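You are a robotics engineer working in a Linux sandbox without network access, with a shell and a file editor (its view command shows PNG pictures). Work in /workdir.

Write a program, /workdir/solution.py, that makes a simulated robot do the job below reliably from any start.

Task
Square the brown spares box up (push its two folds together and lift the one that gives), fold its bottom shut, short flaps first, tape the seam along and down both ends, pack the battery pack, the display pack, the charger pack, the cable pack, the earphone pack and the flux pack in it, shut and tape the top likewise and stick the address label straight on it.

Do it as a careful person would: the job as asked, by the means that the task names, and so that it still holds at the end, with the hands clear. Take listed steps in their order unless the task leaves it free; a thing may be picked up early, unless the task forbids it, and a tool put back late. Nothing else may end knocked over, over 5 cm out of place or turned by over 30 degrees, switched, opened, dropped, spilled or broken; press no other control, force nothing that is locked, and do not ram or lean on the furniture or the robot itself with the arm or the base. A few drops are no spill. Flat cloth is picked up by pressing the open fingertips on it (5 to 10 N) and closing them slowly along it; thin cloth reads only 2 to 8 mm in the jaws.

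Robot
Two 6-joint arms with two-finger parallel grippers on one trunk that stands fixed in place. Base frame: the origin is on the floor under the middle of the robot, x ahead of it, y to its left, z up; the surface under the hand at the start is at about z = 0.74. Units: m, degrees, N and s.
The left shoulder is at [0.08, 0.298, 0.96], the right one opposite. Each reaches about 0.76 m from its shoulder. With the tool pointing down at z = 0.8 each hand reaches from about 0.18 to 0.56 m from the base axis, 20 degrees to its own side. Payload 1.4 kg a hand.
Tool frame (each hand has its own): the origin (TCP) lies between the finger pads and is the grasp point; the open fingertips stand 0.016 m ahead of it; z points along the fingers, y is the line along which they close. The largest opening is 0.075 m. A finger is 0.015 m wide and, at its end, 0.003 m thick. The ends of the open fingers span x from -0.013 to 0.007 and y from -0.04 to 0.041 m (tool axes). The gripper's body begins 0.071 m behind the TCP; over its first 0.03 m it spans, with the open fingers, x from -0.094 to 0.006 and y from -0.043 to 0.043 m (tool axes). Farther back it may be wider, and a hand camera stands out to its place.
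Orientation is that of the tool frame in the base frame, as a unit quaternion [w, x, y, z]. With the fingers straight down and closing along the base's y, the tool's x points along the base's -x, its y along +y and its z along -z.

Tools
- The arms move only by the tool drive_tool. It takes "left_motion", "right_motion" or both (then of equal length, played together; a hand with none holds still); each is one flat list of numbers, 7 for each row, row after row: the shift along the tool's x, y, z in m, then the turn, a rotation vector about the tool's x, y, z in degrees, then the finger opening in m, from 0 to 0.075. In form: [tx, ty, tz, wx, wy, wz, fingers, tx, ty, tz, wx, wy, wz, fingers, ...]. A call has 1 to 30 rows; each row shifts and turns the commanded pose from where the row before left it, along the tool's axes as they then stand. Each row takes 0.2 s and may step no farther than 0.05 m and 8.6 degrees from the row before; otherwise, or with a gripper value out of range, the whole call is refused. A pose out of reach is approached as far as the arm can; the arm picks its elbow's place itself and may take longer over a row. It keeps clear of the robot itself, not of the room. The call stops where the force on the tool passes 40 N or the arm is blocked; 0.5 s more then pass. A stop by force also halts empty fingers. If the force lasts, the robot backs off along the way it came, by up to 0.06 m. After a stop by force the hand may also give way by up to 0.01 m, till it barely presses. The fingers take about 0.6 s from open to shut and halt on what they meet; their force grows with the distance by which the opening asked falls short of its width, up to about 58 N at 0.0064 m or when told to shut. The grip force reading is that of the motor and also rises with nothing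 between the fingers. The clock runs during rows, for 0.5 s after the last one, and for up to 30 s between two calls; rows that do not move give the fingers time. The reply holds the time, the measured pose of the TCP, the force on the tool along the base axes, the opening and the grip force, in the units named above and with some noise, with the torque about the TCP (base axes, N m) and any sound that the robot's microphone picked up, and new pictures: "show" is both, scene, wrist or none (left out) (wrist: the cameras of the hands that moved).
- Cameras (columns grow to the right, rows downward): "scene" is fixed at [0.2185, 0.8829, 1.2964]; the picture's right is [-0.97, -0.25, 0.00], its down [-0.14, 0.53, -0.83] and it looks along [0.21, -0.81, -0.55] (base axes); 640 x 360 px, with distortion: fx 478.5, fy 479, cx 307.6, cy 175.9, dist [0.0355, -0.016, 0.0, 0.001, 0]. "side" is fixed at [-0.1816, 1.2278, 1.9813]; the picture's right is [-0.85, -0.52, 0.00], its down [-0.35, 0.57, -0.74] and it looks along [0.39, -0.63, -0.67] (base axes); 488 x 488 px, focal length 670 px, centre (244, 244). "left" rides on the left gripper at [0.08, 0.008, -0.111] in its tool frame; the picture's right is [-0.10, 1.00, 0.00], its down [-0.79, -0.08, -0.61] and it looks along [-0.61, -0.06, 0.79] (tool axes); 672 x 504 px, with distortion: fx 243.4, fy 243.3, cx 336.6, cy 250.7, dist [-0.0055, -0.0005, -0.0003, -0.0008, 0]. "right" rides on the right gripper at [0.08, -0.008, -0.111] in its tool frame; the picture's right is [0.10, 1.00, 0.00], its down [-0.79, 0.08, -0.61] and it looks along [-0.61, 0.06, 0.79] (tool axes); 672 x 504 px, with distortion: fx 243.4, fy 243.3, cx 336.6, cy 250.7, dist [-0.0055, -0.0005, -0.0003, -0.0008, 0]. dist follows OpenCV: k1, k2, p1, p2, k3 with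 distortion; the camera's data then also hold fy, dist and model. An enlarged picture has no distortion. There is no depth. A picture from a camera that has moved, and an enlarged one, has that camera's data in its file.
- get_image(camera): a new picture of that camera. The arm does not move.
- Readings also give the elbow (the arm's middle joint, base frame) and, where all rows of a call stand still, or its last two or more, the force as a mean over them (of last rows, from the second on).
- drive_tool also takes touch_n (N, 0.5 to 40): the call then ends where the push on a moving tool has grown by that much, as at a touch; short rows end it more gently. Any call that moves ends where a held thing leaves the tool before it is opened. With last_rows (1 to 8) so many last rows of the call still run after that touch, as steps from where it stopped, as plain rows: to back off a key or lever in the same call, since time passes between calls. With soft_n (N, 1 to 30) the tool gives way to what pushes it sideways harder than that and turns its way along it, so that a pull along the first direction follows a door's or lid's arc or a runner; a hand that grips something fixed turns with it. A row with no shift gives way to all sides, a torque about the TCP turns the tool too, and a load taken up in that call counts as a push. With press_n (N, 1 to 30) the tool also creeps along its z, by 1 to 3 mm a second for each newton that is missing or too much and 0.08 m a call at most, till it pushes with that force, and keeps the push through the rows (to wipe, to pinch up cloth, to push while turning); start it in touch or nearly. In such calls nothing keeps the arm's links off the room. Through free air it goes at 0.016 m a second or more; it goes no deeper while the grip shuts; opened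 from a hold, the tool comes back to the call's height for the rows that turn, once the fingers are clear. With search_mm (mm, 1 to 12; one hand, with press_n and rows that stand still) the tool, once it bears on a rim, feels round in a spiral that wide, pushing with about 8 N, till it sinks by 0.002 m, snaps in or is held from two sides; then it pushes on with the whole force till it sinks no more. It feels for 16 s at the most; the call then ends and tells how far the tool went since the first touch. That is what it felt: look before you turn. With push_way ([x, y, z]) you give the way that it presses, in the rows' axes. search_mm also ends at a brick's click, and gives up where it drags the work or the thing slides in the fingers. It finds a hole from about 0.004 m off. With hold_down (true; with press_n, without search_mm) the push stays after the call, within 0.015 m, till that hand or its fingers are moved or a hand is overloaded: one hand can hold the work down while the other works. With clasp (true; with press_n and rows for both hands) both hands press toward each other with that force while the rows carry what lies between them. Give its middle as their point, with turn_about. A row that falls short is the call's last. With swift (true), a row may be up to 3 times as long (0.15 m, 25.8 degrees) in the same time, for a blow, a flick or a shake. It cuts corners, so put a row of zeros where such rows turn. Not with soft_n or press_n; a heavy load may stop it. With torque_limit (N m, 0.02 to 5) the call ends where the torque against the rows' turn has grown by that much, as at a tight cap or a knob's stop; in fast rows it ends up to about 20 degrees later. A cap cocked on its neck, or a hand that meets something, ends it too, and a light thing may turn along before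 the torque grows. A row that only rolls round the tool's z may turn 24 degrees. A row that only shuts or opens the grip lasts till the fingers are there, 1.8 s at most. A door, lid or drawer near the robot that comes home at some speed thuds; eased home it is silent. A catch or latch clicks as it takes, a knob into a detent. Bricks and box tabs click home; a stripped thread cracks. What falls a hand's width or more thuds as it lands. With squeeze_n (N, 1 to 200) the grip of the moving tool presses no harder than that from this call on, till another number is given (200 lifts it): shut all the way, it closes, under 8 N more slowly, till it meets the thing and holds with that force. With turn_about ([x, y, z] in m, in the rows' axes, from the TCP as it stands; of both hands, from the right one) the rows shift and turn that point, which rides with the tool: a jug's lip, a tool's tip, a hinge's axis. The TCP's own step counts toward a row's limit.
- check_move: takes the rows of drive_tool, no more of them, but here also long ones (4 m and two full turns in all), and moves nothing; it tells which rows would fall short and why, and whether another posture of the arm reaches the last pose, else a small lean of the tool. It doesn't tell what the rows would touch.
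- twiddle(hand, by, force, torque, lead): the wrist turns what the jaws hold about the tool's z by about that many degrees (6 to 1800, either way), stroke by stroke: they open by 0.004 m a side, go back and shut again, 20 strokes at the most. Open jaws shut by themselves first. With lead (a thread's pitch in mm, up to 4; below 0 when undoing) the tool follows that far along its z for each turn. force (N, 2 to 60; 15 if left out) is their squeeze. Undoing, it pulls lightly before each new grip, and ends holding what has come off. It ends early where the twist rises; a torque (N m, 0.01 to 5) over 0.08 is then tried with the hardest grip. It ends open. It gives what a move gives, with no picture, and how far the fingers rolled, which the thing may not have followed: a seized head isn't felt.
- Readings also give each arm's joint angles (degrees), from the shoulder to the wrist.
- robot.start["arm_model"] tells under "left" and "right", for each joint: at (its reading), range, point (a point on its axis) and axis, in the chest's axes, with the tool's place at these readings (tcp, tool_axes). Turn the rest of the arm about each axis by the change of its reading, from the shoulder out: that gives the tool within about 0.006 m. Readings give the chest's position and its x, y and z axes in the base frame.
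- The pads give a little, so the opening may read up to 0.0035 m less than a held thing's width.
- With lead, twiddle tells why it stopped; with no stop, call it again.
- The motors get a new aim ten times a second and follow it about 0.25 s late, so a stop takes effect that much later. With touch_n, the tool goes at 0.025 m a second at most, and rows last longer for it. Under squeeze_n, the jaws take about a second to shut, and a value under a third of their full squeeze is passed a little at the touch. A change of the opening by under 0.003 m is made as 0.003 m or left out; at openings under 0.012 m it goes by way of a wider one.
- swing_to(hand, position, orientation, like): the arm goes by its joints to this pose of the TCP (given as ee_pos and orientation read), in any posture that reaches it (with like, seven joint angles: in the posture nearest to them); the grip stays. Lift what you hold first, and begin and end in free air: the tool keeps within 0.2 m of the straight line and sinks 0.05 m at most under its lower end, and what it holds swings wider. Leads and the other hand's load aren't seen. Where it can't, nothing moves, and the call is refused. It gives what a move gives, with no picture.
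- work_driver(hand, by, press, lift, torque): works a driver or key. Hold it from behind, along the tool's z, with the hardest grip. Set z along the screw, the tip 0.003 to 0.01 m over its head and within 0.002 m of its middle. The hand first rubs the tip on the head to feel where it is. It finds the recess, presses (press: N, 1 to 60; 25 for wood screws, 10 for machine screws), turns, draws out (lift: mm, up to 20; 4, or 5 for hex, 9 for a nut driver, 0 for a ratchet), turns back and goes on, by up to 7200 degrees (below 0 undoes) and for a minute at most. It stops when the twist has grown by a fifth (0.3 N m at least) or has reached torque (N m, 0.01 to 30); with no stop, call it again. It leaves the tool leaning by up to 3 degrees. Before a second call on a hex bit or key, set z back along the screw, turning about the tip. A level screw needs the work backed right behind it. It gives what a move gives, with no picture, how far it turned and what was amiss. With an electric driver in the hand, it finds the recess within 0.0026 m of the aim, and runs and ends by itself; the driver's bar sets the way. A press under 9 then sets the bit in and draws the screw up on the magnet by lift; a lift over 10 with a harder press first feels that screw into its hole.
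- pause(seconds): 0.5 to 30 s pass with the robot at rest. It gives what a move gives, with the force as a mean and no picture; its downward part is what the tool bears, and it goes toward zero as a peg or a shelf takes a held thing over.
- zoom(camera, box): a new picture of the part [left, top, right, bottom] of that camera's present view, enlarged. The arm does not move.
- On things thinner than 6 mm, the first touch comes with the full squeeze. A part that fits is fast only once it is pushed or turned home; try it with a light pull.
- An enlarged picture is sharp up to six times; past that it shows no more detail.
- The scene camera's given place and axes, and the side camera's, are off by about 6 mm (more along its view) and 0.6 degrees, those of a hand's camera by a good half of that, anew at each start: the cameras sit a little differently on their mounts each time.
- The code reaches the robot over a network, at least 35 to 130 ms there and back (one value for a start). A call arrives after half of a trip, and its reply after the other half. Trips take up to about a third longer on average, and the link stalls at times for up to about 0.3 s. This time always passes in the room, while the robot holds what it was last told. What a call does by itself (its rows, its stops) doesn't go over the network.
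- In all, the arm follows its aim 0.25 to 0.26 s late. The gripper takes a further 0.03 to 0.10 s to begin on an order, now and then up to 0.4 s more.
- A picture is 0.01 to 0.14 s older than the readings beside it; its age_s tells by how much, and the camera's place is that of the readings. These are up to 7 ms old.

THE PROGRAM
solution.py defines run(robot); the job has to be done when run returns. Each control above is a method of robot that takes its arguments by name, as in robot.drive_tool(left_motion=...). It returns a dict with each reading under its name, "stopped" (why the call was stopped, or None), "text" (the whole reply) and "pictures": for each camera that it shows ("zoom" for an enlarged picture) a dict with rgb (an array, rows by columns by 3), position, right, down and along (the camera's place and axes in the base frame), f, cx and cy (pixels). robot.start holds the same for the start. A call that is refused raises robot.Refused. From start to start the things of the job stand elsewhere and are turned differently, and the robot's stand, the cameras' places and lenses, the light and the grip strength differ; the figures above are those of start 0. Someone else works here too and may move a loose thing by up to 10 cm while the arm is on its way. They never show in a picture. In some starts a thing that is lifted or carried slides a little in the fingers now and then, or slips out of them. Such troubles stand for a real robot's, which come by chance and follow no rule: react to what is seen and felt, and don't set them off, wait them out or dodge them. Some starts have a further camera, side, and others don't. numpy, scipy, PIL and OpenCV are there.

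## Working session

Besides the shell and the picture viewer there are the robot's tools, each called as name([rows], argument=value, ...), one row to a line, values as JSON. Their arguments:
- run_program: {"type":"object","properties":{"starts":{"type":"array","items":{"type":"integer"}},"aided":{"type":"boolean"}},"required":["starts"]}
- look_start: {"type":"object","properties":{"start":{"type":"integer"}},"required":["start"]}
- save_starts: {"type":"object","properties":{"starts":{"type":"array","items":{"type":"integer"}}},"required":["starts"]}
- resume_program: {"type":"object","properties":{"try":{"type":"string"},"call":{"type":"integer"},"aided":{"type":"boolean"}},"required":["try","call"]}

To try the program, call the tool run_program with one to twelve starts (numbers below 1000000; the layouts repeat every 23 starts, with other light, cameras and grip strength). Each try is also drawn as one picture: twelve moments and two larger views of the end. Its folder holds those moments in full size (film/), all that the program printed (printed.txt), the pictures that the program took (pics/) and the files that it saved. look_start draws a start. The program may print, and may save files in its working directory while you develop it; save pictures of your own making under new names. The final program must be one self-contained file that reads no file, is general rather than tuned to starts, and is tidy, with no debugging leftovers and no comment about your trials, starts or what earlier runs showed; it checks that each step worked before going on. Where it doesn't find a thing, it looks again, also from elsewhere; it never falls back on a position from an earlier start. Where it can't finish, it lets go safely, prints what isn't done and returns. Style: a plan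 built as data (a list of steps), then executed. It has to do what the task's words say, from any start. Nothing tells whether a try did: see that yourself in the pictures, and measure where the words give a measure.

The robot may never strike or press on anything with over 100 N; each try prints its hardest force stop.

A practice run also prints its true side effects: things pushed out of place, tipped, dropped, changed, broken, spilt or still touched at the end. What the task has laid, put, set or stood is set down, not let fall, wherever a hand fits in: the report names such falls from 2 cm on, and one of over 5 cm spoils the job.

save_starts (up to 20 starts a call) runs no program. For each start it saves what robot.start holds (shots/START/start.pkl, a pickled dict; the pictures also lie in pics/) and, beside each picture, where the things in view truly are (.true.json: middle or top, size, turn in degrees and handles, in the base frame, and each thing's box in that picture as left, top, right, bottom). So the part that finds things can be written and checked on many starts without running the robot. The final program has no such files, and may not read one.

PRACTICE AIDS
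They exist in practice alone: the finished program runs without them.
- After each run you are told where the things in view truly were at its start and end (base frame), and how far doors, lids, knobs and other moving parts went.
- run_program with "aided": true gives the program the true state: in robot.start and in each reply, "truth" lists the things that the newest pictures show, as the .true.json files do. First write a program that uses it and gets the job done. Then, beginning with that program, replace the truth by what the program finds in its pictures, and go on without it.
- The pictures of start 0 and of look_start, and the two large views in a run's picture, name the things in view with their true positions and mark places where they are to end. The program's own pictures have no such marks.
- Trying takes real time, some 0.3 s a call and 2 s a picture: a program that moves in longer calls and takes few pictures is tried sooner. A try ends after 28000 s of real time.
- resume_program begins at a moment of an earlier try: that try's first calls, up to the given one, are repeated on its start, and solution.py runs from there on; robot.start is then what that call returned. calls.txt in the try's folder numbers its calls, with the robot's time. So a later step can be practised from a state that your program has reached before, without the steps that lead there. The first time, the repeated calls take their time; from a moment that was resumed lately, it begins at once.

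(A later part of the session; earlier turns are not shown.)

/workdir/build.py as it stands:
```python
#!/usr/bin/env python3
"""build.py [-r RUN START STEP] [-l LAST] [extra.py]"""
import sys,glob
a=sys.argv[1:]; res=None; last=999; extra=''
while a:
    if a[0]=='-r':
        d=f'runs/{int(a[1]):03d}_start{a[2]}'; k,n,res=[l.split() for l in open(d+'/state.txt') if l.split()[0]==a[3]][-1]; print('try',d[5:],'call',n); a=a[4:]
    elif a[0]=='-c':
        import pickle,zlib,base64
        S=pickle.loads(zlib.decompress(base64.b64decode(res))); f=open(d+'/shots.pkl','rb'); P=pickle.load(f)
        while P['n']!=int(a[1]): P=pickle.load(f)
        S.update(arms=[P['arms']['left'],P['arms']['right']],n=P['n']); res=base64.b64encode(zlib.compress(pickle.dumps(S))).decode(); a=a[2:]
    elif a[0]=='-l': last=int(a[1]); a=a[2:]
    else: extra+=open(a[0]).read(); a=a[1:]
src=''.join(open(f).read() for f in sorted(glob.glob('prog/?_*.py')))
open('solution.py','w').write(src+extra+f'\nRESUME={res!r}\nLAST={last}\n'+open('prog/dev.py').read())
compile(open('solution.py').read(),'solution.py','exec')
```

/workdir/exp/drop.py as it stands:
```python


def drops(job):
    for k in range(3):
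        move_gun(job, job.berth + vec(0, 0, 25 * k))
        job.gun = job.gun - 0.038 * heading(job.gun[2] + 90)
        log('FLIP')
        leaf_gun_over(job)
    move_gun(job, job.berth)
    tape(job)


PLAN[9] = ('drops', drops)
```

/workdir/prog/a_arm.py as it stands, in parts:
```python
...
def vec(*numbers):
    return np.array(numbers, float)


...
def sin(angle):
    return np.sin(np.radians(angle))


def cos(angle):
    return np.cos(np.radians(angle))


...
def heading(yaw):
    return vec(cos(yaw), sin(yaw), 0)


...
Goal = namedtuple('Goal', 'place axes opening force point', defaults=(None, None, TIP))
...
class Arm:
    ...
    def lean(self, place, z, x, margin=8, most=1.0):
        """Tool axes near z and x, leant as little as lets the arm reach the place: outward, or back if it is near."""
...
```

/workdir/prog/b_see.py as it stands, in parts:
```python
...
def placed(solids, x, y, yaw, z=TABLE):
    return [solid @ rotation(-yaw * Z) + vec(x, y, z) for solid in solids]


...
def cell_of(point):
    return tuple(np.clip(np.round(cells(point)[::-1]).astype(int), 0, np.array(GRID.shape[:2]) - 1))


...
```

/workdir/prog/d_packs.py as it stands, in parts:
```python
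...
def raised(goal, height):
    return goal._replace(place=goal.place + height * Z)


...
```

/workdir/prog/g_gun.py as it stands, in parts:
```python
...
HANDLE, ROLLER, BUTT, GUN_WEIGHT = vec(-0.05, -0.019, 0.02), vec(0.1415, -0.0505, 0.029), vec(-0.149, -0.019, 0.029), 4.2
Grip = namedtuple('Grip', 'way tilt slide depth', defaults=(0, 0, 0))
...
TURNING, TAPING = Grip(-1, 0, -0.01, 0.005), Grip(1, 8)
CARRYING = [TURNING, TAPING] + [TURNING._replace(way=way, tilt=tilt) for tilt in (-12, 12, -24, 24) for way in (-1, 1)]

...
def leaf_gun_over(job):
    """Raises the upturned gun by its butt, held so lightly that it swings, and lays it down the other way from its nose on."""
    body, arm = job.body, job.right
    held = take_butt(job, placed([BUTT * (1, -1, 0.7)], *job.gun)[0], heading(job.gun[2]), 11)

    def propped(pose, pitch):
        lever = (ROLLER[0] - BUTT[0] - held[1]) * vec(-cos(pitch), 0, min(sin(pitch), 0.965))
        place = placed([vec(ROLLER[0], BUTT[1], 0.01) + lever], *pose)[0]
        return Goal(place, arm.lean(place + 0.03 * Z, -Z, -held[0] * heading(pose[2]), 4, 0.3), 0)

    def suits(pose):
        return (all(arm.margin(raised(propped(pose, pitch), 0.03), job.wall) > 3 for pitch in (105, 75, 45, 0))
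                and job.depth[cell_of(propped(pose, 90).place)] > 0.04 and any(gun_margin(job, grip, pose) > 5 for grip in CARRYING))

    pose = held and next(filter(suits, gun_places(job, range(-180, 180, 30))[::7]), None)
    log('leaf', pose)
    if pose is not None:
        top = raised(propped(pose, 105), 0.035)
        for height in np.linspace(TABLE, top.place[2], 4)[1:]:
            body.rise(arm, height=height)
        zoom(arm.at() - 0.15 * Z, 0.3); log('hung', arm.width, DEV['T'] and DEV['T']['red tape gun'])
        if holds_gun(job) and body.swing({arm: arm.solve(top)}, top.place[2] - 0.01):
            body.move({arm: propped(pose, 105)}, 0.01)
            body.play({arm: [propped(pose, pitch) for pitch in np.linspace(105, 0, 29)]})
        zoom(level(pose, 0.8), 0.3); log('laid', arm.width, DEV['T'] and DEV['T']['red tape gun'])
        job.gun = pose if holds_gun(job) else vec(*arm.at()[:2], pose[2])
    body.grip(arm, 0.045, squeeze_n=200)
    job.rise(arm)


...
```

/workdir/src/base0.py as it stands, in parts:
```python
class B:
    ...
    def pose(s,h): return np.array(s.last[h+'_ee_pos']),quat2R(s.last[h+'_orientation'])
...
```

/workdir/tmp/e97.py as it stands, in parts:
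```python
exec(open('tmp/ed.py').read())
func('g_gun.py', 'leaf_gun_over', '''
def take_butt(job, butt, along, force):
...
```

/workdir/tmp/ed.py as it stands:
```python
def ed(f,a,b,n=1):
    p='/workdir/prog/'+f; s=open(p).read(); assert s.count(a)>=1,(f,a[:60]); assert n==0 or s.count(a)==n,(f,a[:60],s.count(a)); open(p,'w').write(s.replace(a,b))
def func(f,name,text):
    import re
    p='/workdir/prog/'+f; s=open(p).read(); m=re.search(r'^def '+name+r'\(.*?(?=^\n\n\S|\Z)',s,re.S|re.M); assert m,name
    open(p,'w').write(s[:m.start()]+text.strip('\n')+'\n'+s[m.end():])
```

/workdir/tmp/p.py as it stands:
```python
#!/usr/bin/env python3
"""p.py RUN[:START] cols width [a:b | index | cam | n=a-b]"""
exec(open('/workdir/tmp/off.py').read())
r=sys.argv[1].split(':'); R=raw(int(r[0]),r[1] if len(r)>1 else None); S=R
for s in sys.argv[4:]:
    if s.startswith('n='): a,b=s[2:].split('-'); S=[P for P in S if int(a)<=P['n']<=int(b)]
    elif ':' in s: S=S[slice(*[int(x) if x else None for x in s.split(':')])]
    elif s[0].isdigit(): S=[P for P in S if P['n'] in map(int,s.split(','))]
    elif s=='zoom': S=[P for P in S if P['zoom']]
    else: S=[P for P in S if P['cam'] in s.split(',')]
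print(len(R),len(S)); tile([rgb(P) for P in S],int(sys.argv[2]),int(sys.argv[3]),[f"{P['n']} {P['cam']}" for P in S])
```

View /workdir/tmp/m2.png

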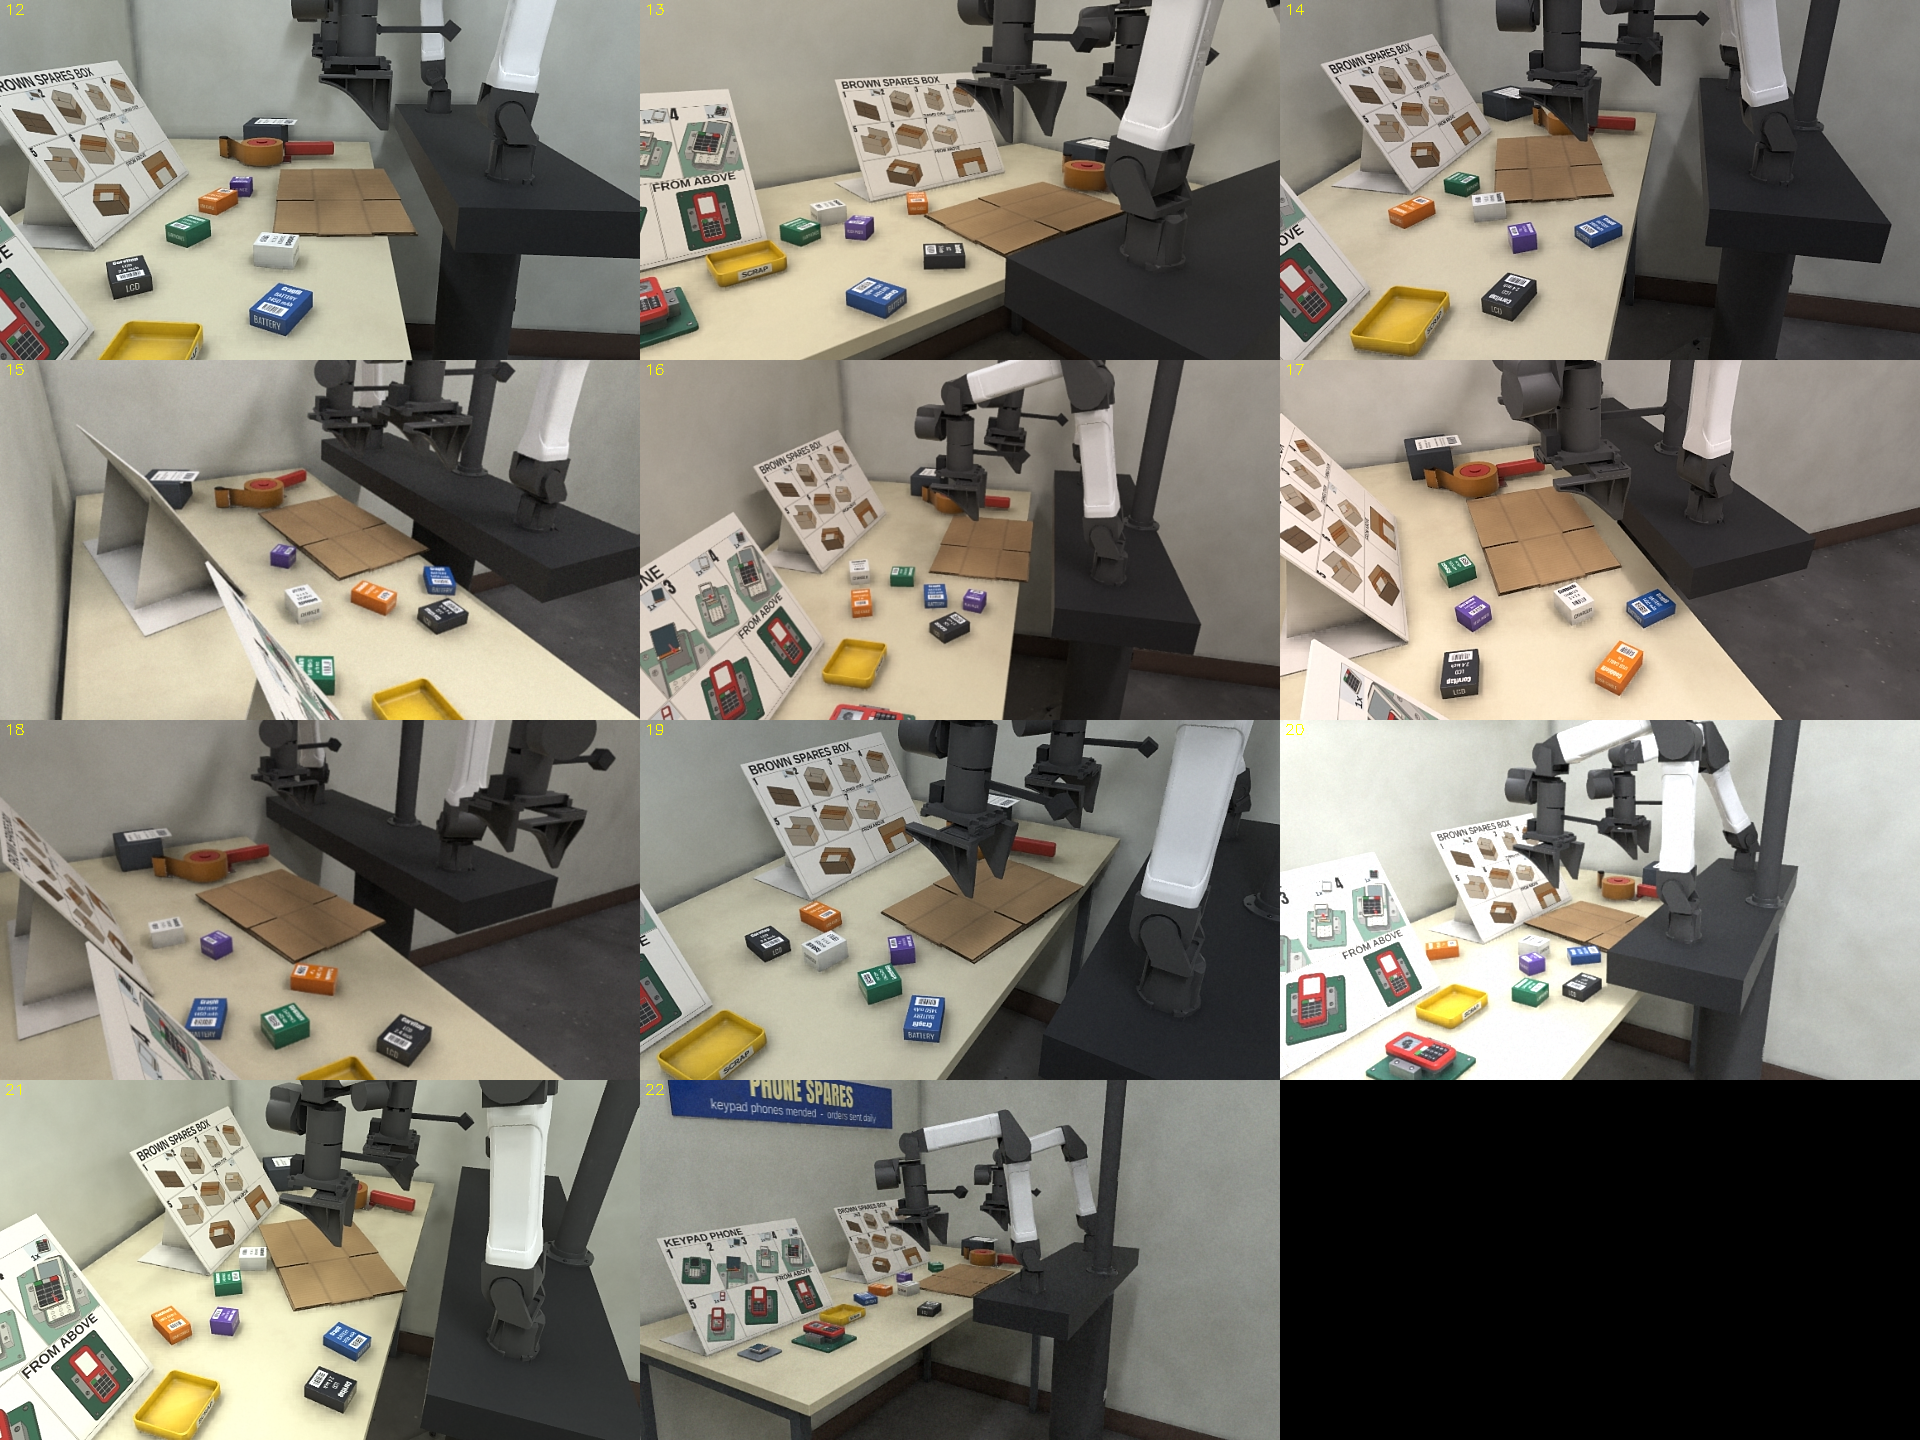

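View /workdir/tmp/m.png

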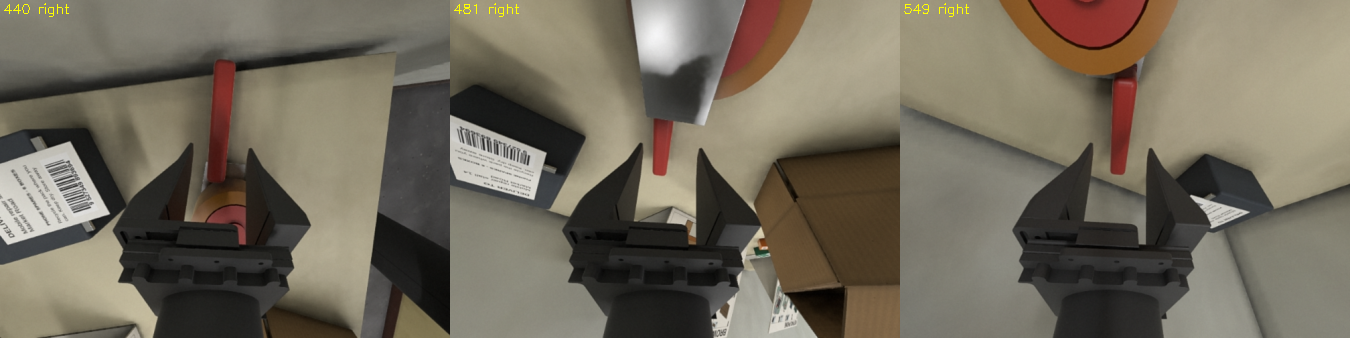

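```bash
cd /workdir && python3 tmp/p.py 97 5 300 zoom; sed -n 264,290p prog/b_see.py
```

```text
35 10

def printed(colour):
    """A colour together with the white print on it."""
    def both(red, yellow, light):
        return np.maximum(colour(red, yellow, light), ramp(cv2.magnitude(red, yellow), 0.07, 0.13) * (1 - brown(red, yellow, light)) * ramp(light, -0.9, -0.6))
    return both


Pack = namedtuple('Pack', 'width length height colour')
PACKS = {'battery': Pack(0.05, 0.07, 0.022, blue), 'display': Pack(0.05, 0.068, 0.024, black),
         'charger': Pack(0.046, 0.06, 0.036, white), 'cable': Pack(0.042, 0.072, 0.028, orange),
         'earphone': Pack(0.048, 0.056, 0.03, green), 'flux': Pack(0.042, 0.042, 0.032, purple)}


def placed(solids, x, y, yaw, z=TABLE):
    return [solid @ rotation(-yaw * Z) + vec(x, y, z) for solid in solids]


def brick(x0, x1, y0, y1, z0, z1):
    return block(vec(x0, y0, z0), (x1 - x0) * X, (y1 - y0) * Y, (z1 - z0) * Z)


def disc(x, y, radius, z0, z1):
    return np.array([vec(x, y, z) + radius * heading(yaw) for z in (z0, z1) for yaw in range(0, 360, 15)])


def pack_shape(pack):
```

View /workdir/tmp/m.png

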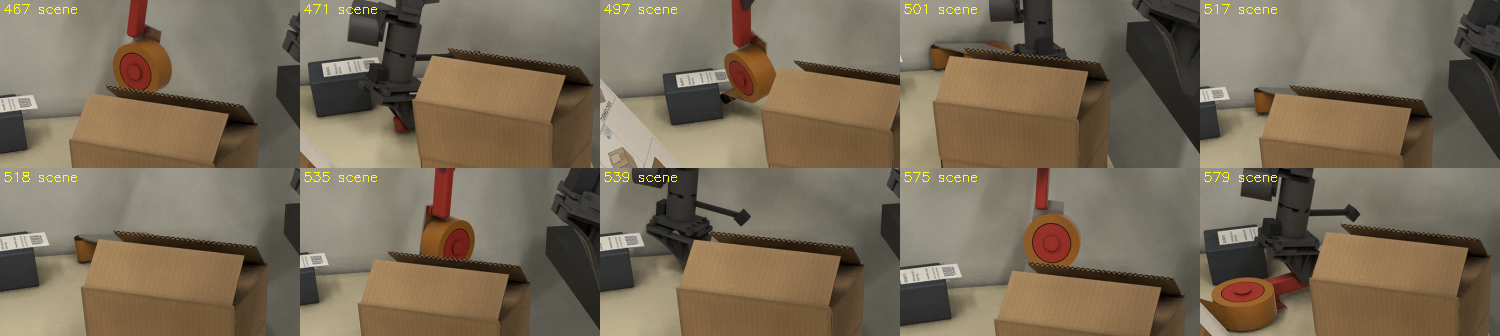

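```bash
cd /workdir && grep "find scarlet" runs/097_start25/log.txt | cut -c1-120 | sed -n 1,22p; cat > /tmp/e1.py <<'EOF'
exec(open('tmp/ed.py').read())
ed('g_gun.py',"heading(job.gun[2]), 11)","heading(job.gun[2]), 18)")
ed('g_gun.py',"vec(-cos(pitch), 0, min(sin(pitch), 0.965))","vec(-cos(pitch), 0, sin(pitch))")
ed('g_gun.py',"""        place = placed([vec(ROLLER[0], BUTT[1], 0.01) + lever], *pose)[0]
        return Goal(place, arm.lean(place + 0.03 * Z, -Z, -held[0] * heading(pose[2]), 4, 0.3), 0)""",
"""        place, along = placed([vec(ROLLER[0], BUTT[1], 0.014) + lever], *pose)[0], heading(pose[2])
        return Goal(place, arm.lean(place + 0.03 * Z, sin(pitch) * along - Z, -held[0] * along, 4, 0.3), 0)""")
ed('g_gun.py',"for pitch in (105, 75, 45, 0))","for pitch in (75, 40, 0))")
ed('g_gun.py',"cell_of(propped(pose, 90).place)","cell_of(propped(pose, 90).place)")
ed('g_gun.py',"top = raised(propped(pose, 105), 0.035)","top = raised(propped(pose, 75), 0.04)")
ed('g_gun.py',"np.linspace(105, 0, 29)","np.linspace(75, 0, 24)")
ed('g_gun.py',"propped(pose, 105)}, 0.01)","propped(pose, 75)}, 0.01)")
ed('g_gun.py',"CARRYING = [TURNING, TAPING] + [TURNING._replace(way=way, tilt=tilt) for tilt in (-12, 12, -24, 24) for way in (-1, 1)]",
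 "CARRYING = [TURNING, TAPING, *(Grip(way, -way * tilt, -0.01, 0.005) for tilt in (12, 24) for way in (-1, 1)), Grip(1, 22), Grip(-1, -12, -0.025, 0.005)]")
EOF
python3 /tmp/e1.py && ./build.py -r 91 25 9 -c 431 -l 10 exp/drop.py
```

```text
[436] find scarlet [0.524 -0.388 68] 0.6659 [0.531 -0.3892 76.89] 0.9442 186
[455] find scarlet [0.48 -0.344 44] 0.7848 [0.4857 -0.3485 47.96] 0.9641 188
[477] find scarlet [0.52 -0.376 -140] 0.2756 [0.5285 -0.3865 -137.8] 0.7134 117
[487] find scarlet [0.536 -0.316 20] 0.4137 [0.531 -0.3197 29.47] 0.119 30
[487] find scarlet [0.58 -0.3 -172] 0.02218 [0.5887 -0.2968 -184.2] 0.1494 23
[487] find scarlet [0.444 -0.444 44] 0.0008529 [0.4424 -0.4405 48.86] 0.01299 2
[487] find scarlet [0.516 -0.356 -124] 0.607 [0.52 -0.3644 -136] 0.6243 118
[508] find scarlet [0.42 -0.352 100] 0.3036 [0.4272 -0.3521 94.76] 0.1174 25
[508] find scarlet [0.4 -0.404 44] 0.03247 [0.3977 -0.4035 48.15] 0.03653 8
[508] find scarlet [0.432 -0.532 44] 0.001272 [0.429 -0.5262 51.8] 0.08571 6
[508] find scarlet [0.464 -0.416 -52] 0.6477 [0.4636 -0.4156 -52.31] 0.8462 121
[523] find scarlet [0.484 -0.368 -52] 0.3053 [0.4928 -0.3788 -51.48] 0.3598 68
[523] find scarlet [0.44 -0.488 44] 0.1399 [0.4416 -0.4895 41.28] 0.03448 5
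[523] find scarlet [0.26 -0.308 44] 7.71e-05 [0.26 -0.308 44] 0 0
[523] find scarlet [0.468 -0.408 -52] 0.745 [0.4671 -0.4053 -50.26] 0.7806 121
[545] find scarlet [0.476 -0.336 116] 0.76 [0.4821 -0.3339 118] 0.9064 213
[564] find scarlet [0.488 -0.348 68] 0.748 [0.4917 -0.3511 75.12] 0.934 184
[585] find scarlet [0.588 -0.284 12] 0.3729 [0.5939 -0.2872 25.28] 0.1448 32
[585] find scarlet [0.536 -0.34 44] 0.04405 [0.5375 -0.3248 50.98] 0.08907 22
[585] find scarlet [0.532 -0.276 44] 1.856e-05 [0.532 -0.276 44] 0 0
[585] find scarlet [0.52 -0.304 -156] 0.542 [0.5244 -0.3273 -152.4] 0.45 81
[585] find scarlet [0.484 -0.236 140] 0.1529 [0.4768 -0.2264 144.3] 0.09884 17
try 091_start25 call 371
```

resume_program(try="091_start25", call=431, aided=true)

```text
start 25: the program ran to its end; ended at 1167 s after 345 calls; force stops 0; side effects: none; picture: runs/098_start25/film.png
truly, at the start (base frame, m): brown spares box middle [0.46, 0.017, 0.742], turned -59.0 degrees; battery pack middle [0.386, 0.258, 0.751], turned 99.0 degrees; brown spares box inside top [0.424, -0.005, 0.818], turned -59.0 degrees; display pack middle [0.509, 0.286, 0.752], turned 37.0 degrees; charger pack middle [0.491, 0.414, 0.758], turned 90.0 degrees; cable pack middle [0.645, 0.102, 0.754], turned 43.0 degrees; earphone pack middle [0.701, 0.378, 0.755], turned -84.0 degrees; flux pack middle [0.621, 0.218, 0.756], turned -29.0 degrees; address label middle [0.71, -0.43, 0.815], turned -81.0 degrees; brown spares box left bottom flap middle [0.371, 0.005, 0.748], turned to 0.0 degrees (shut 90.0, open 0.0); brown spares box front bottom flap middle [0.386, -0.027, 0.742], turned to 0.0 degrees (shut 90.0, open 0.0); brown spares box left wall middle [0.442, 0.047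, 0.748], turned to 2.0 degrees (shut 90.0, open 0.0); brown spares box left top flap middle [0.513, 0.089, 0.748], turned to 0.0 degrees (shut 90.0, open 0.0); brown spares box back bottom flap middle [0.462, -0.156, 0.751], turned to 0.0 degrees (shut 90.0, open 0.0); brown spares box front top flap middle [0.534, 0.061, 0.742], turned to 0.0 degrees (shut 90.0, open 0.0); brown spares box back wall middle [0.537, -0.112, 0.751], turned to 178.0 degrees (shut 90.0, open 0.0)
truly, at the end (base frame, m): brown spares box middle [0.396, -0.087, 0.864], turned -32.0 degrees; battery pack middle [0.35, 0.499, 0.751], turned -175.0 degrees; brown spares box inside top [0.437, -0.021, 0.906], turned -32.0 degrees; display pack middle [0.509, 0.286, 0.752], turned 37.0 degrees; charger pack middle [0.491, 0.414, 0.758], turned 90.0 degrees; cable pack middle [0.647, 0.289, 0.754], turned 61.0 degrees; earphone pack middle [0.701, 0.378, 0.755], turned -84.0 degrees; flux pack middle [0.349, 0.395, 0.756], turned 77.0 degrees; address label middle [0.71, -0.43, 0.815], turned -81.0 degrees; brown spares box back bottom flap middle [0.463, 0.008, 0.912], turned to 90.4 degrees (shut 90.0, open 0.0); brown spares box left bottom flap middle [0.376, 0.015, 0.906], turned to 93.6 degrees (shut 90.0, open 0.0); brown spares box back wall middle [0.483, 0.04, 0.864], turned to 92.5 degrees (shut 90.0, open 0.0); brown spares box front bottom flap middle [0.416, -0.054, 0.912], turned to 90.3 degrees (shut 90.0, open 0.0); brown spares box left wall middle [0.345, 0.036, 0.864], turned to 87.5 degrees (shut 90.0, open 0.0); brown spares box right bottom flap middle [0.503, -0.061, 0.906], turned to 93.2 degrees (shut 90.0, open 0.0); brown spares box back top flap middle [0.483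, 0.04, 0.778], turned to 0.2 degrees (shut 90.0, open 0.0)
truly, parts that move: brown spares box left bottom flap turns from 90 (shut) to 0 (open) degrees: 0 at the start, 0 to 93.7 on the way, 93.6 at the end; brown spares box front bottom flap turns from 90 (shut) to 0 (open) degrees: 0 at the start, 0 to 90.4 on the way, 90.3 at the end; brown spares box left wall turns from 90 (shut) to 0 (open) degrees: 2 at the start, 2 to 87.5 on the way, 87.5 at the end; brown spares box left top flap turns from 90 (shut) to 0 (open) degrees: 0 at the start, 0 to 0 on the way, 0 at the end; brown spares box back bottom flap turns from 90 (shut) to 0 (open) degrees: 0 at the start, 0 to 90.4 on the way, 90.4 at the end; brown spares box front top flap turns from 90 (shut) to 0 (open) degrees: 0 at the start, 0 to 2 on the way, 2 at the end; brown spares box back wall turns from 90 (shut) to 0 (open) degrees: 178 at the start, 92.5 to 178 on the way, 92.5 at the end; brown spares box right bottom flap turns from 90 (shut) to 0 (open) degrees: 93.2 at the start, 93.2 to 93.2 on the way, 93.2 at the end
The box is packed, taped and labelled.
```

```bash
cd /workdir && grep -v "\] find \|low way\|\] 0.0\|lifted\|close" runs/098_start25/log.txt | sed "s/'name': 'red tape gun', //; s/'size': [^]]*], //; s/'foot_top.*//" | cut -c1-170 | head -70
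```

```text
[431] ==== 9 drops  clock 535.4
[436] gun [0.531 -0.3892 76.93] 0 ((0.527 -0.382 0.769) 77 0)
[436] carry [0.488 -0.352 50] (1 -24 -0.01 0.005) 2.924 -2.226
[443] grip r tip [0.535 -0.46 0.753] e [2 -3 3] F (4.1 -0.7 6.1) g 0.0218
[445] REACH right lay_gun move 0 1 -2 [-12 48 79 65 111 120]
[446] REACH right lay_gun move 0 5 -2 [-12 48 80 64 111 120]
[447] REACH right lay_gun move 1 3 -2 [-12 51 81 60 111 120]
[448] down r tip [0.46 -0.415 0.752] e [-0 0 -1] F (-4.7 0.9 0.2) g 0.0218
[449] REACH right lay_gun move 3 4 -2 [-12 45 77 70 111 121]
[455] gun [0.4894 -0.3535 52.06] 0 ((0.485 -0.347 0.769) 52 0)
[455] FLIP
[455] butt -1 0.035 -24 21.64
[460] leaf [0.544 -0.304 60]
[466] hung 0.0218 {'centre': [0.46, -0.426, 0.92], 'yaw': 18.0, 'tilt': 73, 
[471] laid 0.0218 {'centre': [0.567, -0.316, 0.77], 'yaw': 61.0, 'tilt': 179, 
[477] gun [0.5702 -0.3264 59.95] 1 ((0.56 -0.316 0.768) 61 174)
[477] butt 1 0.035 0 7.119
[482] leaf [0.568 -0.328 30]
[488] hung 0.0218 {'centre': [0.527, -0.412, 0.917], 'yaw': 23.0, 'tilt': 103, 
[492] laid 0.0218 {'centre': [0.57, -0.328, 0.769], 'yaw': 29.0, 'tilt': 0, 
[498] gun [0.5738 -0.3335 29.13] 0 ((0.57 -0.329 0.769) 29 0)
[498] carry [0.488 -0.352 50] (-1 12 -0.01 0.005) 20.49 1.998
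[505] grip r tip [0.537 -0.376 0.752] e [2 2 2] F (0.1 -0.5 2.1) g 0.0218
[510] down r tip [0.466 -0.406 0.751] e [0 1 -1] F (-5 1.9 -0.1) g 0.0218
[517] gun [0.4875 -0.3531 49.99] 0 ((0.484 -0.348 0.769) 50 0)
[517] carry [0.488 -0.352 75] (-1 0 -0.01 0.005) 18.76 3.413
[524] grip r tip [0.462 -0.411 0.749] e [-1 2 -0] F (-0.3 -0.2 3.6) g 0.0218
[529] down r tip [0.489 -0.416 0.751] e [-2 -1 -1] F (-5.6 0 -1.5) g 0.0218
[536] gun [0.4878 -0.3544 73.76] 0 ((0.484 -0.348 0.769) 74 0)
[536] FLIP
[536] butt -1 0.035 -24 5.961
[541] leaf [0.48 -0.296 60]
[542] TEXT (stopped in row 7 (right hand): the held thing left the tool; the commanded pose is now the measured one)
[543] TEXT (stopped in row 1 (right hand): the held thing left the tool; the commanded pose is now the measured one)
[545] hung 0 {'centre': [0.493, -0.374, 0.769], 'yaw': 70.0, 'tilt': 0, 
[546] laid 0 {'centre': [0.493, -0.374, 0.769], 'yaw': 70.0, 'tilt': 0, 
[551] gun [0.4966 -0.3803 70.38] 0 ((0.493 -0.374 0.769) 70 0)
[551] carry [0.488 -0.352 100] (1 -24 -0.01 0.005) 9.982 25.11
[558] grip r tip [0.493 -0.449 0.753] e [2 -0 3] F (-1.9 0.3 4.6) g 0.0218
[563] down r tip [0.521 -0.415 0.754] e [2 -1 0] F (-5.5 1 1.1) g 0.0218
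[570] gun [0.4925 -0.3548 99.14] 0 ((0.487 -0.348 0.769) 99 0)
[570] FLIP
[570] butt -1 0.035 -24 10.82
[576] leaf [0.488 -0.304 60]
[583] hung 0.0218 {'centre': [0.51, -0.43, 0.909], 'yaw': 90.0, 'tilt': 74, 
[588] laid 0.0218 {'centre': [0.507, -0.314, 0.77], 'yaw': 61.0, 'tilt': 179, 
[594] gun [0.5105 -0.3228 60.78] 1 ((0.502 -0.316 0.767) 61 176)
[594] butt 1 0.035 0 9.507
[599] leaf [0.496 -0.312 0]
[605] hung 0.0218 {'centre': [0.46, -0.404, 0.919], 'yaw': 36.0, 'tilt': 103, 
[609] laid 0.0218 {'centre': [0.495, -0.316, 0.769], 'yaw': -1.0, 'tilt': 0, 
[615] gun [0.499 -0.319 -1.052] 0 ((0.495 -0.316 0.769) -1 0)
[615] carry [0.488 -0.352 50] (-1 0 -0.01 0.005) 21.04 18.72
[622] grip r tip [0.437 -0.337 0.75] e [0 1 1] F (0.8 0.9 3.3) g 0.0218
[627] down r tip [0.464 -0.411 0.751] e [-0 -0 -1] F (-5.6 0.7 0.1) g 0.0218
[634] gun [0.4911 -0.3515 50.18] 0 ((0.487 -0.347 0.769) 50 0)
[640] gun [0.4905 -0.3519 49.74] 0 ((0.487 -0.347 0.769) 50 0)
[647] grip r tip [0.473 -0.4 0.745] e [-1 -1 1] F (-0.6 -1.5 4.4) g 0.0218
[649] grip [11.18 -0.001105 -8.601e-05 -1.127e-05] 0.8246 47 0.0218
[656] grip [10.31 0.003536 8.7e-06 0.0004991] 0.8644 51 0.0218
[661] low T: c=[0.4407 -0.0215 0.864] front=[0.397, -0.085, 0.864] yaw=-32.0 tilt=90 th=[87.4] FB=51 KB=52 LB=94 RB=93
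[662] press l tip [0.433 -0.014 0.944] e [1 -0 -1] F (0.2 -0.2 3.7) g 0.0699
[663] press l tip [0.43 -0.013 0.926] e [-2 1 -9] F (0.6 -0.6 8.5) g 0.0599
[664] press l tip [0.429 -0.01 0.915] e [-3 4 -10] F (2.4 -1.3 9.2) g 0.0496
[665] press l tip [0.427 -0.01 0.909] e [-6 4 -6] F (-3.1 3.2 21) g 0.0437
[666] press l tip [0.426 -0.008 0.905] e [-6 6 -10] F (-2.1 1.2 20) g 0.0437
[668] grip [10.33 0.0008723 5.427e-05 0.0003404] 0.8814 52 0.0218
[669] GUN centre [4 3 -4] handle [6 5 -5] roller~ [1 0 -2] box shift [-12 -4] -32 90 0
[670] side 0 lean 0 at [148 -65] miss [3 -0] N 0 [0 0] 
[671] side 0 lean 0 at [142 -66] miss [4 2] N 0 [0.5 -0.4] 
```

```bash
cd /workdir && ls runs | grep "^091\|^088\|^085" | tr '\n' ' '; ./build.py
```

```text
085_start10 085_start11 085_start17 085_start20 085_start21 085_start3 085_start6 085_start7 088_start10 088_start11 088_start17 088_start18 088_start23 088_start25 088_start27 088_start7 091_start12 091_start13 091_start16 091_start19 091_start24 091_start25 091_start26 091_start28 091_start29 091_start34 091_start43 091_start50 
```

run_program(starts=[66,73,48,51,53,54,55,56,58,59,60,61], aided=true)

```text
start 66: the program ran to its end; ended at 1686 s after 1217 calls; force stops 0; side effects: none; picture: runs/099_start66/film.png
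truly, at the start (base frame, m): brown spares box middle [0.271, 0.076, 0.742], turned -11.0 degrees; battery pack middle [0.302, 0.26, 0.751], turned -49.0 degrees; brown spares box inside top [0.263, 0.035, 0.818], turned -11.0 degrees; display pack middle [0.232, 0.398, 0.752], turned 173.0 degrees; charger pack middle [0.42, 0.289, 0.758], turned -93.0 degrees; cable pack middle [0.604, 0.397, 0.754], turned -44.0 degrees; earphone pack middle [0.308, 0.47, 0.755], turned -89.0 degrees; flux pack middle [0.375, 0.364, 0.756], turned 156.0 degrees; address label middle [0.313, -0.404, 0.815], turned -88.0 degrees; brown spares box left bottom flap middle [0.221, 0.002, 0.748], turned to 0.0 degrees (shut 90.0, open 0.0); brown spares box front bottom flap middle [0.255, -0.009, 0.742], turned to 0.0 degrees (shut 90.0, open 0.0); brown spares box left wall middle [0.237, 0.083, 0.748], turned to 2.0 degrees (shut 90.0, open 0.0); brown spares box back bottom flap middle [0.402, -0.037, 0.751], turned to 0.0 degrees (shut 90.0, open 0.0); brown spares box back wall middle [0.418, 0.048, 0.751], turned to 178.0 degrees (shut 90.0, open 0.0); brown spares box left top flap middle [0.252, 0.164, 0.748], turned to 0.0 degrees (shut 90.0, open 0.0); brown spares box front top flap middle [0.287, 0.161, 0.742], turned to 0.0 degrees (shut 90.0, open 0.0)
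truly, at the end (base frame, m): brown spares box middle [0.488, 0.016, 0.79], turned -95.0 degrees; address label middle [0.313, -0.404, 0.815], turned -88.0 degrees; label feeder middle [0.339, -0.403, 0.777], turned -88.0 degrees; red tape gun middle [0.395, -0.23, 0.769], turned -7.0 degrees; brown spares box left top flap middle [0.418, 0.094, 0.832], turned to 93.2 degrees (shut 90.0, open 0.0); brown spares box left wall middle [0.42, 0.132, 0.79], turned to 89.0 degrees (shut 90.0, open 0.0); brown spares box right wall middle [0.401, -0.091, 0.79], turned to 89.0 degrees (shut 90.0, open 0.0); brown spares box right top flap middle [0.404, -0.053, 0.833], turned to 91.0 degrees (shut 90.0, open 0.0); brown spares box back top flap middle [0.372, 0.023, 0.838], turned to 90.4 degrees (shut 90.0, open 0.0); brown spares box back wall middle [0.334, 0.026, 0.79], turned to 91.0 degrees (shut 90.0, open 0.0); brown spares box front top flap middle [0.449, 0.019, 0.838], turned to 90.4 degrees (shut 90.0, open 0.0); brown spares box back bottom flap middle [0.372, 0.023, 0.742], turned to 90.0 degrees (shut 90.0, open 0.0); brown spares box front bottom flap middle [0.449, 0.019, 0.742], turned to 90.0 degrees (shut 90.0, open 0.0); yellow scrap tray middle [0.41, 0.575, 0.752], turned -90.0 degrees
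truly, parts that move: brown spares box left bottom flap turns from 90 (shut) to 0 (open) degrees: 0 at the start, 0 to 154.4 on the way, 90.4 at the end; brown spares box front bottom flap turns from 90 (shut) to 0 (open) degrees: 0 at the start, -0.8 to 90.4 on the way, 90 at the end; brown spares box left wall turns from 90 (shut) to 0 (open) degrees: 2 at the start, 2 to 135 on the way, 89 at the end; brown spares box back bottom flap turns from 90 (shut) to 0 (open) degrees: 0 at the start, -18.7 to 90.4 on the way, 90 at the end; brown spares box back wall turns from 90 (shut) to 0 (open) degrees: 178 at the start, 45 to 178 on the way, 91 at the end; brown spares box left top flap turns from 90 (shut) to 0 (open) degrees: 0 at the start, 0 to 153.8 on the way, 93.2 at the end; brown spares box front top flap turns from 90 (shut) to 0 (open) degrees: 0 at the start, -0.3 to 90.5 on the way, 90.4 at the end; brown spares box back top flap turns from 90 (shut) to 0 (open) degrees: 0 at the start, -1.3 to 90.5 on the way, 90.4 at the end
Could not stick the label on: the label does not come off its feeder.
Not done: stick the label on; smooth the label down.

start 73: the program ran to its end; ended at 1637 s after 1209 calls; force stops 0; side effects: none; picture: runs/099_start73/film.png
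truly, at the start (base frame, m): brown spares box middle [0.382, 0.133, 0.742], turned -104.0 degrees; battery pack middle [0.545, 0.422, 0.751], turned -47.0 degrees; brown spares box inside top [0.341, 0.143, 0.818], turned -104.0 degrees; display pack middle [0.347, 0.518, 0.752], turned -171.0 degrees; charger pack middle [0.456, 0.303, 0.758], turned 53.0 degrees; cable pack middle [0.412, 0.406, 0.754], turned -86.0 degrees; earphone pack middle [0.24, 0.371, 0.755], turned 69.0 degrees; flux pack middle [0.331, 0.329, 0.756], turned -90.0 degrees; address label middle [0.613, -0.255, 0.815], turned -118.0 degrees; brown spares box back bottom flap middle [0.262, 0.007, 0.751], turned to 0.0 degrees (shut 90.0, open 0.0); brown spares box right bottom flap middle [0.258, -0.028, 0.744], turned to -0.0 degrees (shut 90.0, open 0.0); brown spares box back wall middle [0.346, -0.013, 0.751], turned to 178.0 degrees (shut 90.0, open 0.0); brown spares box front bottom flap middle [0.298, 0.153, 0.742], turned to 0.0 degrees (shut 90.0, open 0.0); brown spares box back top flap middle [0.43, -0.034, 0.751], turned to 0.0 degrees (shut 90.0, open 0.0); brown spares box left bottom flap middle [0.31, 0.186, 0.748], turned to 0.0 degrees (shut 90.0, open 0.0); brown spares box left wall middle [0.39, 0.167, 0.748], turned to 2.0 degrees (shut 90.0, open 0.0)
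truly, at the end (base frame, m): brown spares box middle [0.473, 0.014, 0.79], turned -95.0 degrees; address label middle [0.419, 0.013, 0.84], turned -5.0 degrees; red tape gun middle [0.361, -0.211, 0.769], turned -4.0 degrees; brown spares box left top flap middle [0.403, 0.092, 0.832], turned to 93.4 degrees (shut 90.0, open 0.0); brown spares box left wall middle [0.405, 0.131, 0.79], turned to 88.9 degrees (shut 90.0, open 0.0); brown spares box right top flap middle [0.39, -0.054, 0.834], turned to 90.0 degrees (shut 90.0, open 0.0); brown spares box right wall middle [0.387, -0.092, 0.79], turned to 88.9 degrees (shut 90.0, open 0.0); brown spares box back top flap middle [0.358, 0.021, 0.838], turned to 90.2 degrees (shut 90.0, open 0.0); brown spares box back wall middle [0.32, 0.024, 0.79], turned to 91.1 degrees (shut 90.0, open 0.0); brown spares box front top flap middle [0.435, 0.017, 0.838], turned to 90.3 degrees (shut 90.0, open 0.0); brown spares box back bottom flap middle [0.358, 0.021, 0.742], turned to 90.0 degrees (shut 90.0, open 0.0); brown spares box front bottom flap middle [0.435, 0.017, 0.742], turned to 90.0 degrees (shut 90.0, open 0.0); label feeder middle [0.636, -0.267, 0.777], turned -118.0 degrees
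truly, parts that move: brown spares box back bottom flap turns from 90 (shut) to 0 (open) degrees: 0 at the start, -19.1 to 90.5 on the way, 90 at the end; brown spares box right bottom flap turns from 90 (shut) to 0 (open) degrees: -0 at the start, -0 to 153.5 on the way, 89.7 at the end; brown spares box back wall turns from 90 (shut) to 0 (open) degrees: 178 at the start, 45 to 178 on the way, 91.1 at the end; brown spares box front bottom flap turns from 90 (shut) to 0 (open) degrees: 0 at the start, 0 to 90.4 on the way, 90 at the end; brown spares box back top flap turns from 90 (shut) to 0 (open) degrees: 0 at the start, -0.5 to 90.5 on the way, 90.2 at the end; brown spares box left bottom flap turns from 90 (shut) to 0 (open) degrees: 0 at the start, 0 to 154.6 on the way, 90.5 at the end; brown spares box left wall turns from 90 (shut) to 0 (open) degrees: 2 at the start, 2 to 135 on the way, 88.9 at the end; brown spares box left top flap turns from 90 (shut) to 0 (open) degrees: 0 at the start, 0 to 154 on the way, 93.4 at the end
The box is packed, taped and labelled.

start 48: the program ran to its end; ended at 1698 s after 1238 calls; force stops 0; side effects: none; picture: runs/099_start48/film.png
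truly, at the start (base frame, m): brown spares box middle [0.46, 0.017, 0.742], turned -59.0 degrees; battery pack middle [0.386, 0.258, 0.751], turned 99.0 degrees; brown spares box inside top [0.424, -0.005, 0.818], turned -59.0 degrees; display pack middle [0.509, 0.286, 0.752], turned 37.0 degrees; charger pack middle [0.491, 0.414, 0.758], turned 90.0 degrees; cable pack middle [0.645, 0.102, 0.754], turned 43.0 degrees; earphone pack middle [0.701, 0.378, 0.755], turned -84.0 degrees; flux pack middle [0.621, 0.218, 0.756], turned -29.0 degrees; address label middle [0.71, -0.43, 0.815], turned -81.0 degrees; brown spares box left bottom flap middle [0.371, 0.005, 0.748], turned to 0.0 degrees (shut 90.0, open 0.0); brown spares box front bottom flap middle [0.386, -0.027, 0.742], turned to 0.0 degrees (shut 90.0, open 0.0); brown spares box left wall middle [0.442, 0.047, 0.748], turned to 2.0 degrees (shut 90.0, open 0.0); brown spares box back bottom flap middle [0.462, -0.156, 0.751], turned to 0.0 degrees (shut 90.0, open 0.0); brown spares box back wall middle [0.537, -0.112, 0.751], turned to 178.0 degrees (shut 90.0, open 0.0); brown spares box left top flap middle [0.513, 0.089, 0.748], turned to 0.0 degrees (shut 90.0, open 0.0); brown spares box front top flap middle [0.534, 0.061, 0.742], turned to 0.0 degrees (shut 90.0, open 0.0)
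truly, at the end (base frame, m): brown spares box middle [0.476, 0.014, 0.79], turned -96.0 degrees; address label middle [0.426, 0.016, 0.84], turned -6.0 degrees; brown spares box left top flap middle [0.408, 0.094, 0.832], turned to 93.5 degrees (shut 90.0, open 0.0); brown spares box left wall middle [0.411, 0.132, 0.79], turned to 89.0 degrees (shut 90.0, open 0.0); brown spares box right top flap middle [0.392, -0.053, 0.834], turned to 90.0 degrees (shut 90.0, open 0.0); brown spares box right wall middle [0.388, -0.091, 0.79], turned to 89.0 degrees (shut 90.0, open 0.0); brown spares box back top flap middle [0.361, 0.023, 0.838], turned to 90.3 degrees (shut 90.0, open 0.0); red tape gun middle [0.485, -0.35, 0.769], turned 0.0 degrees; brown spares box back wall middle [0.323, 0.027, 0.79], turned to 91.0 degrees (shut 90.0, open 0.0); brown spares box front top flap middle [0.438, 0.018, 0.838], turned to 90.3 degrees (shut 90.0, open 0.0); yellow scrap tray middle [0.56, 0.525, 0.752], turned -90.0 degrees
truly, parts that move: brown spares box left bottom flap turns from 90 (shut) to 0 (open) degrees: 0 at the start, 0 to 154.8 on the way, 90.7 at the end; brown spares box front bottom flap turns from 90 (shut) to 0 (open) degrees: 0 at the start, -1.3 to 90.4 on the way, 90 at the end; brown spares box left wall turns from 90 (shut) to 0 (open) degrees: 2 at the start, 2 to 135 on the way, 89 at the end; brown spares box back bottom flap turns from 90 (shut) to 0 (open) degrees: 0 at the start, -17.5 to 90.4 on the way, 90 at the end; brown spares box back wall turns from 90 (shut) to 0 (open) degrees: 178 at the start, 45 to 178 on the way, 91 at the end; brown spares box left top flap turns from 90 (shut) to 0 (open) degrees: 0 at the start, 0 to 154.1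 on the way, 93.5 at the end; brown spares box front top flap turns from 90 (shut) to 0 (open) degrees: 0 at the start, -0.3 to 90.5 on the way, 90.3 at the end; brown spares box back top flap turns from 90 (shut) to 0 (open) degrees: 0 at the start, -1.3 to 90.5 on the way, 90.3 at the end
The box is packed, taped and labelled.

start 51: the program ran to its end; ended at 1637 s after 1210 calls; force stops 0; side effects: none; picture: runs/099_start51/film.png
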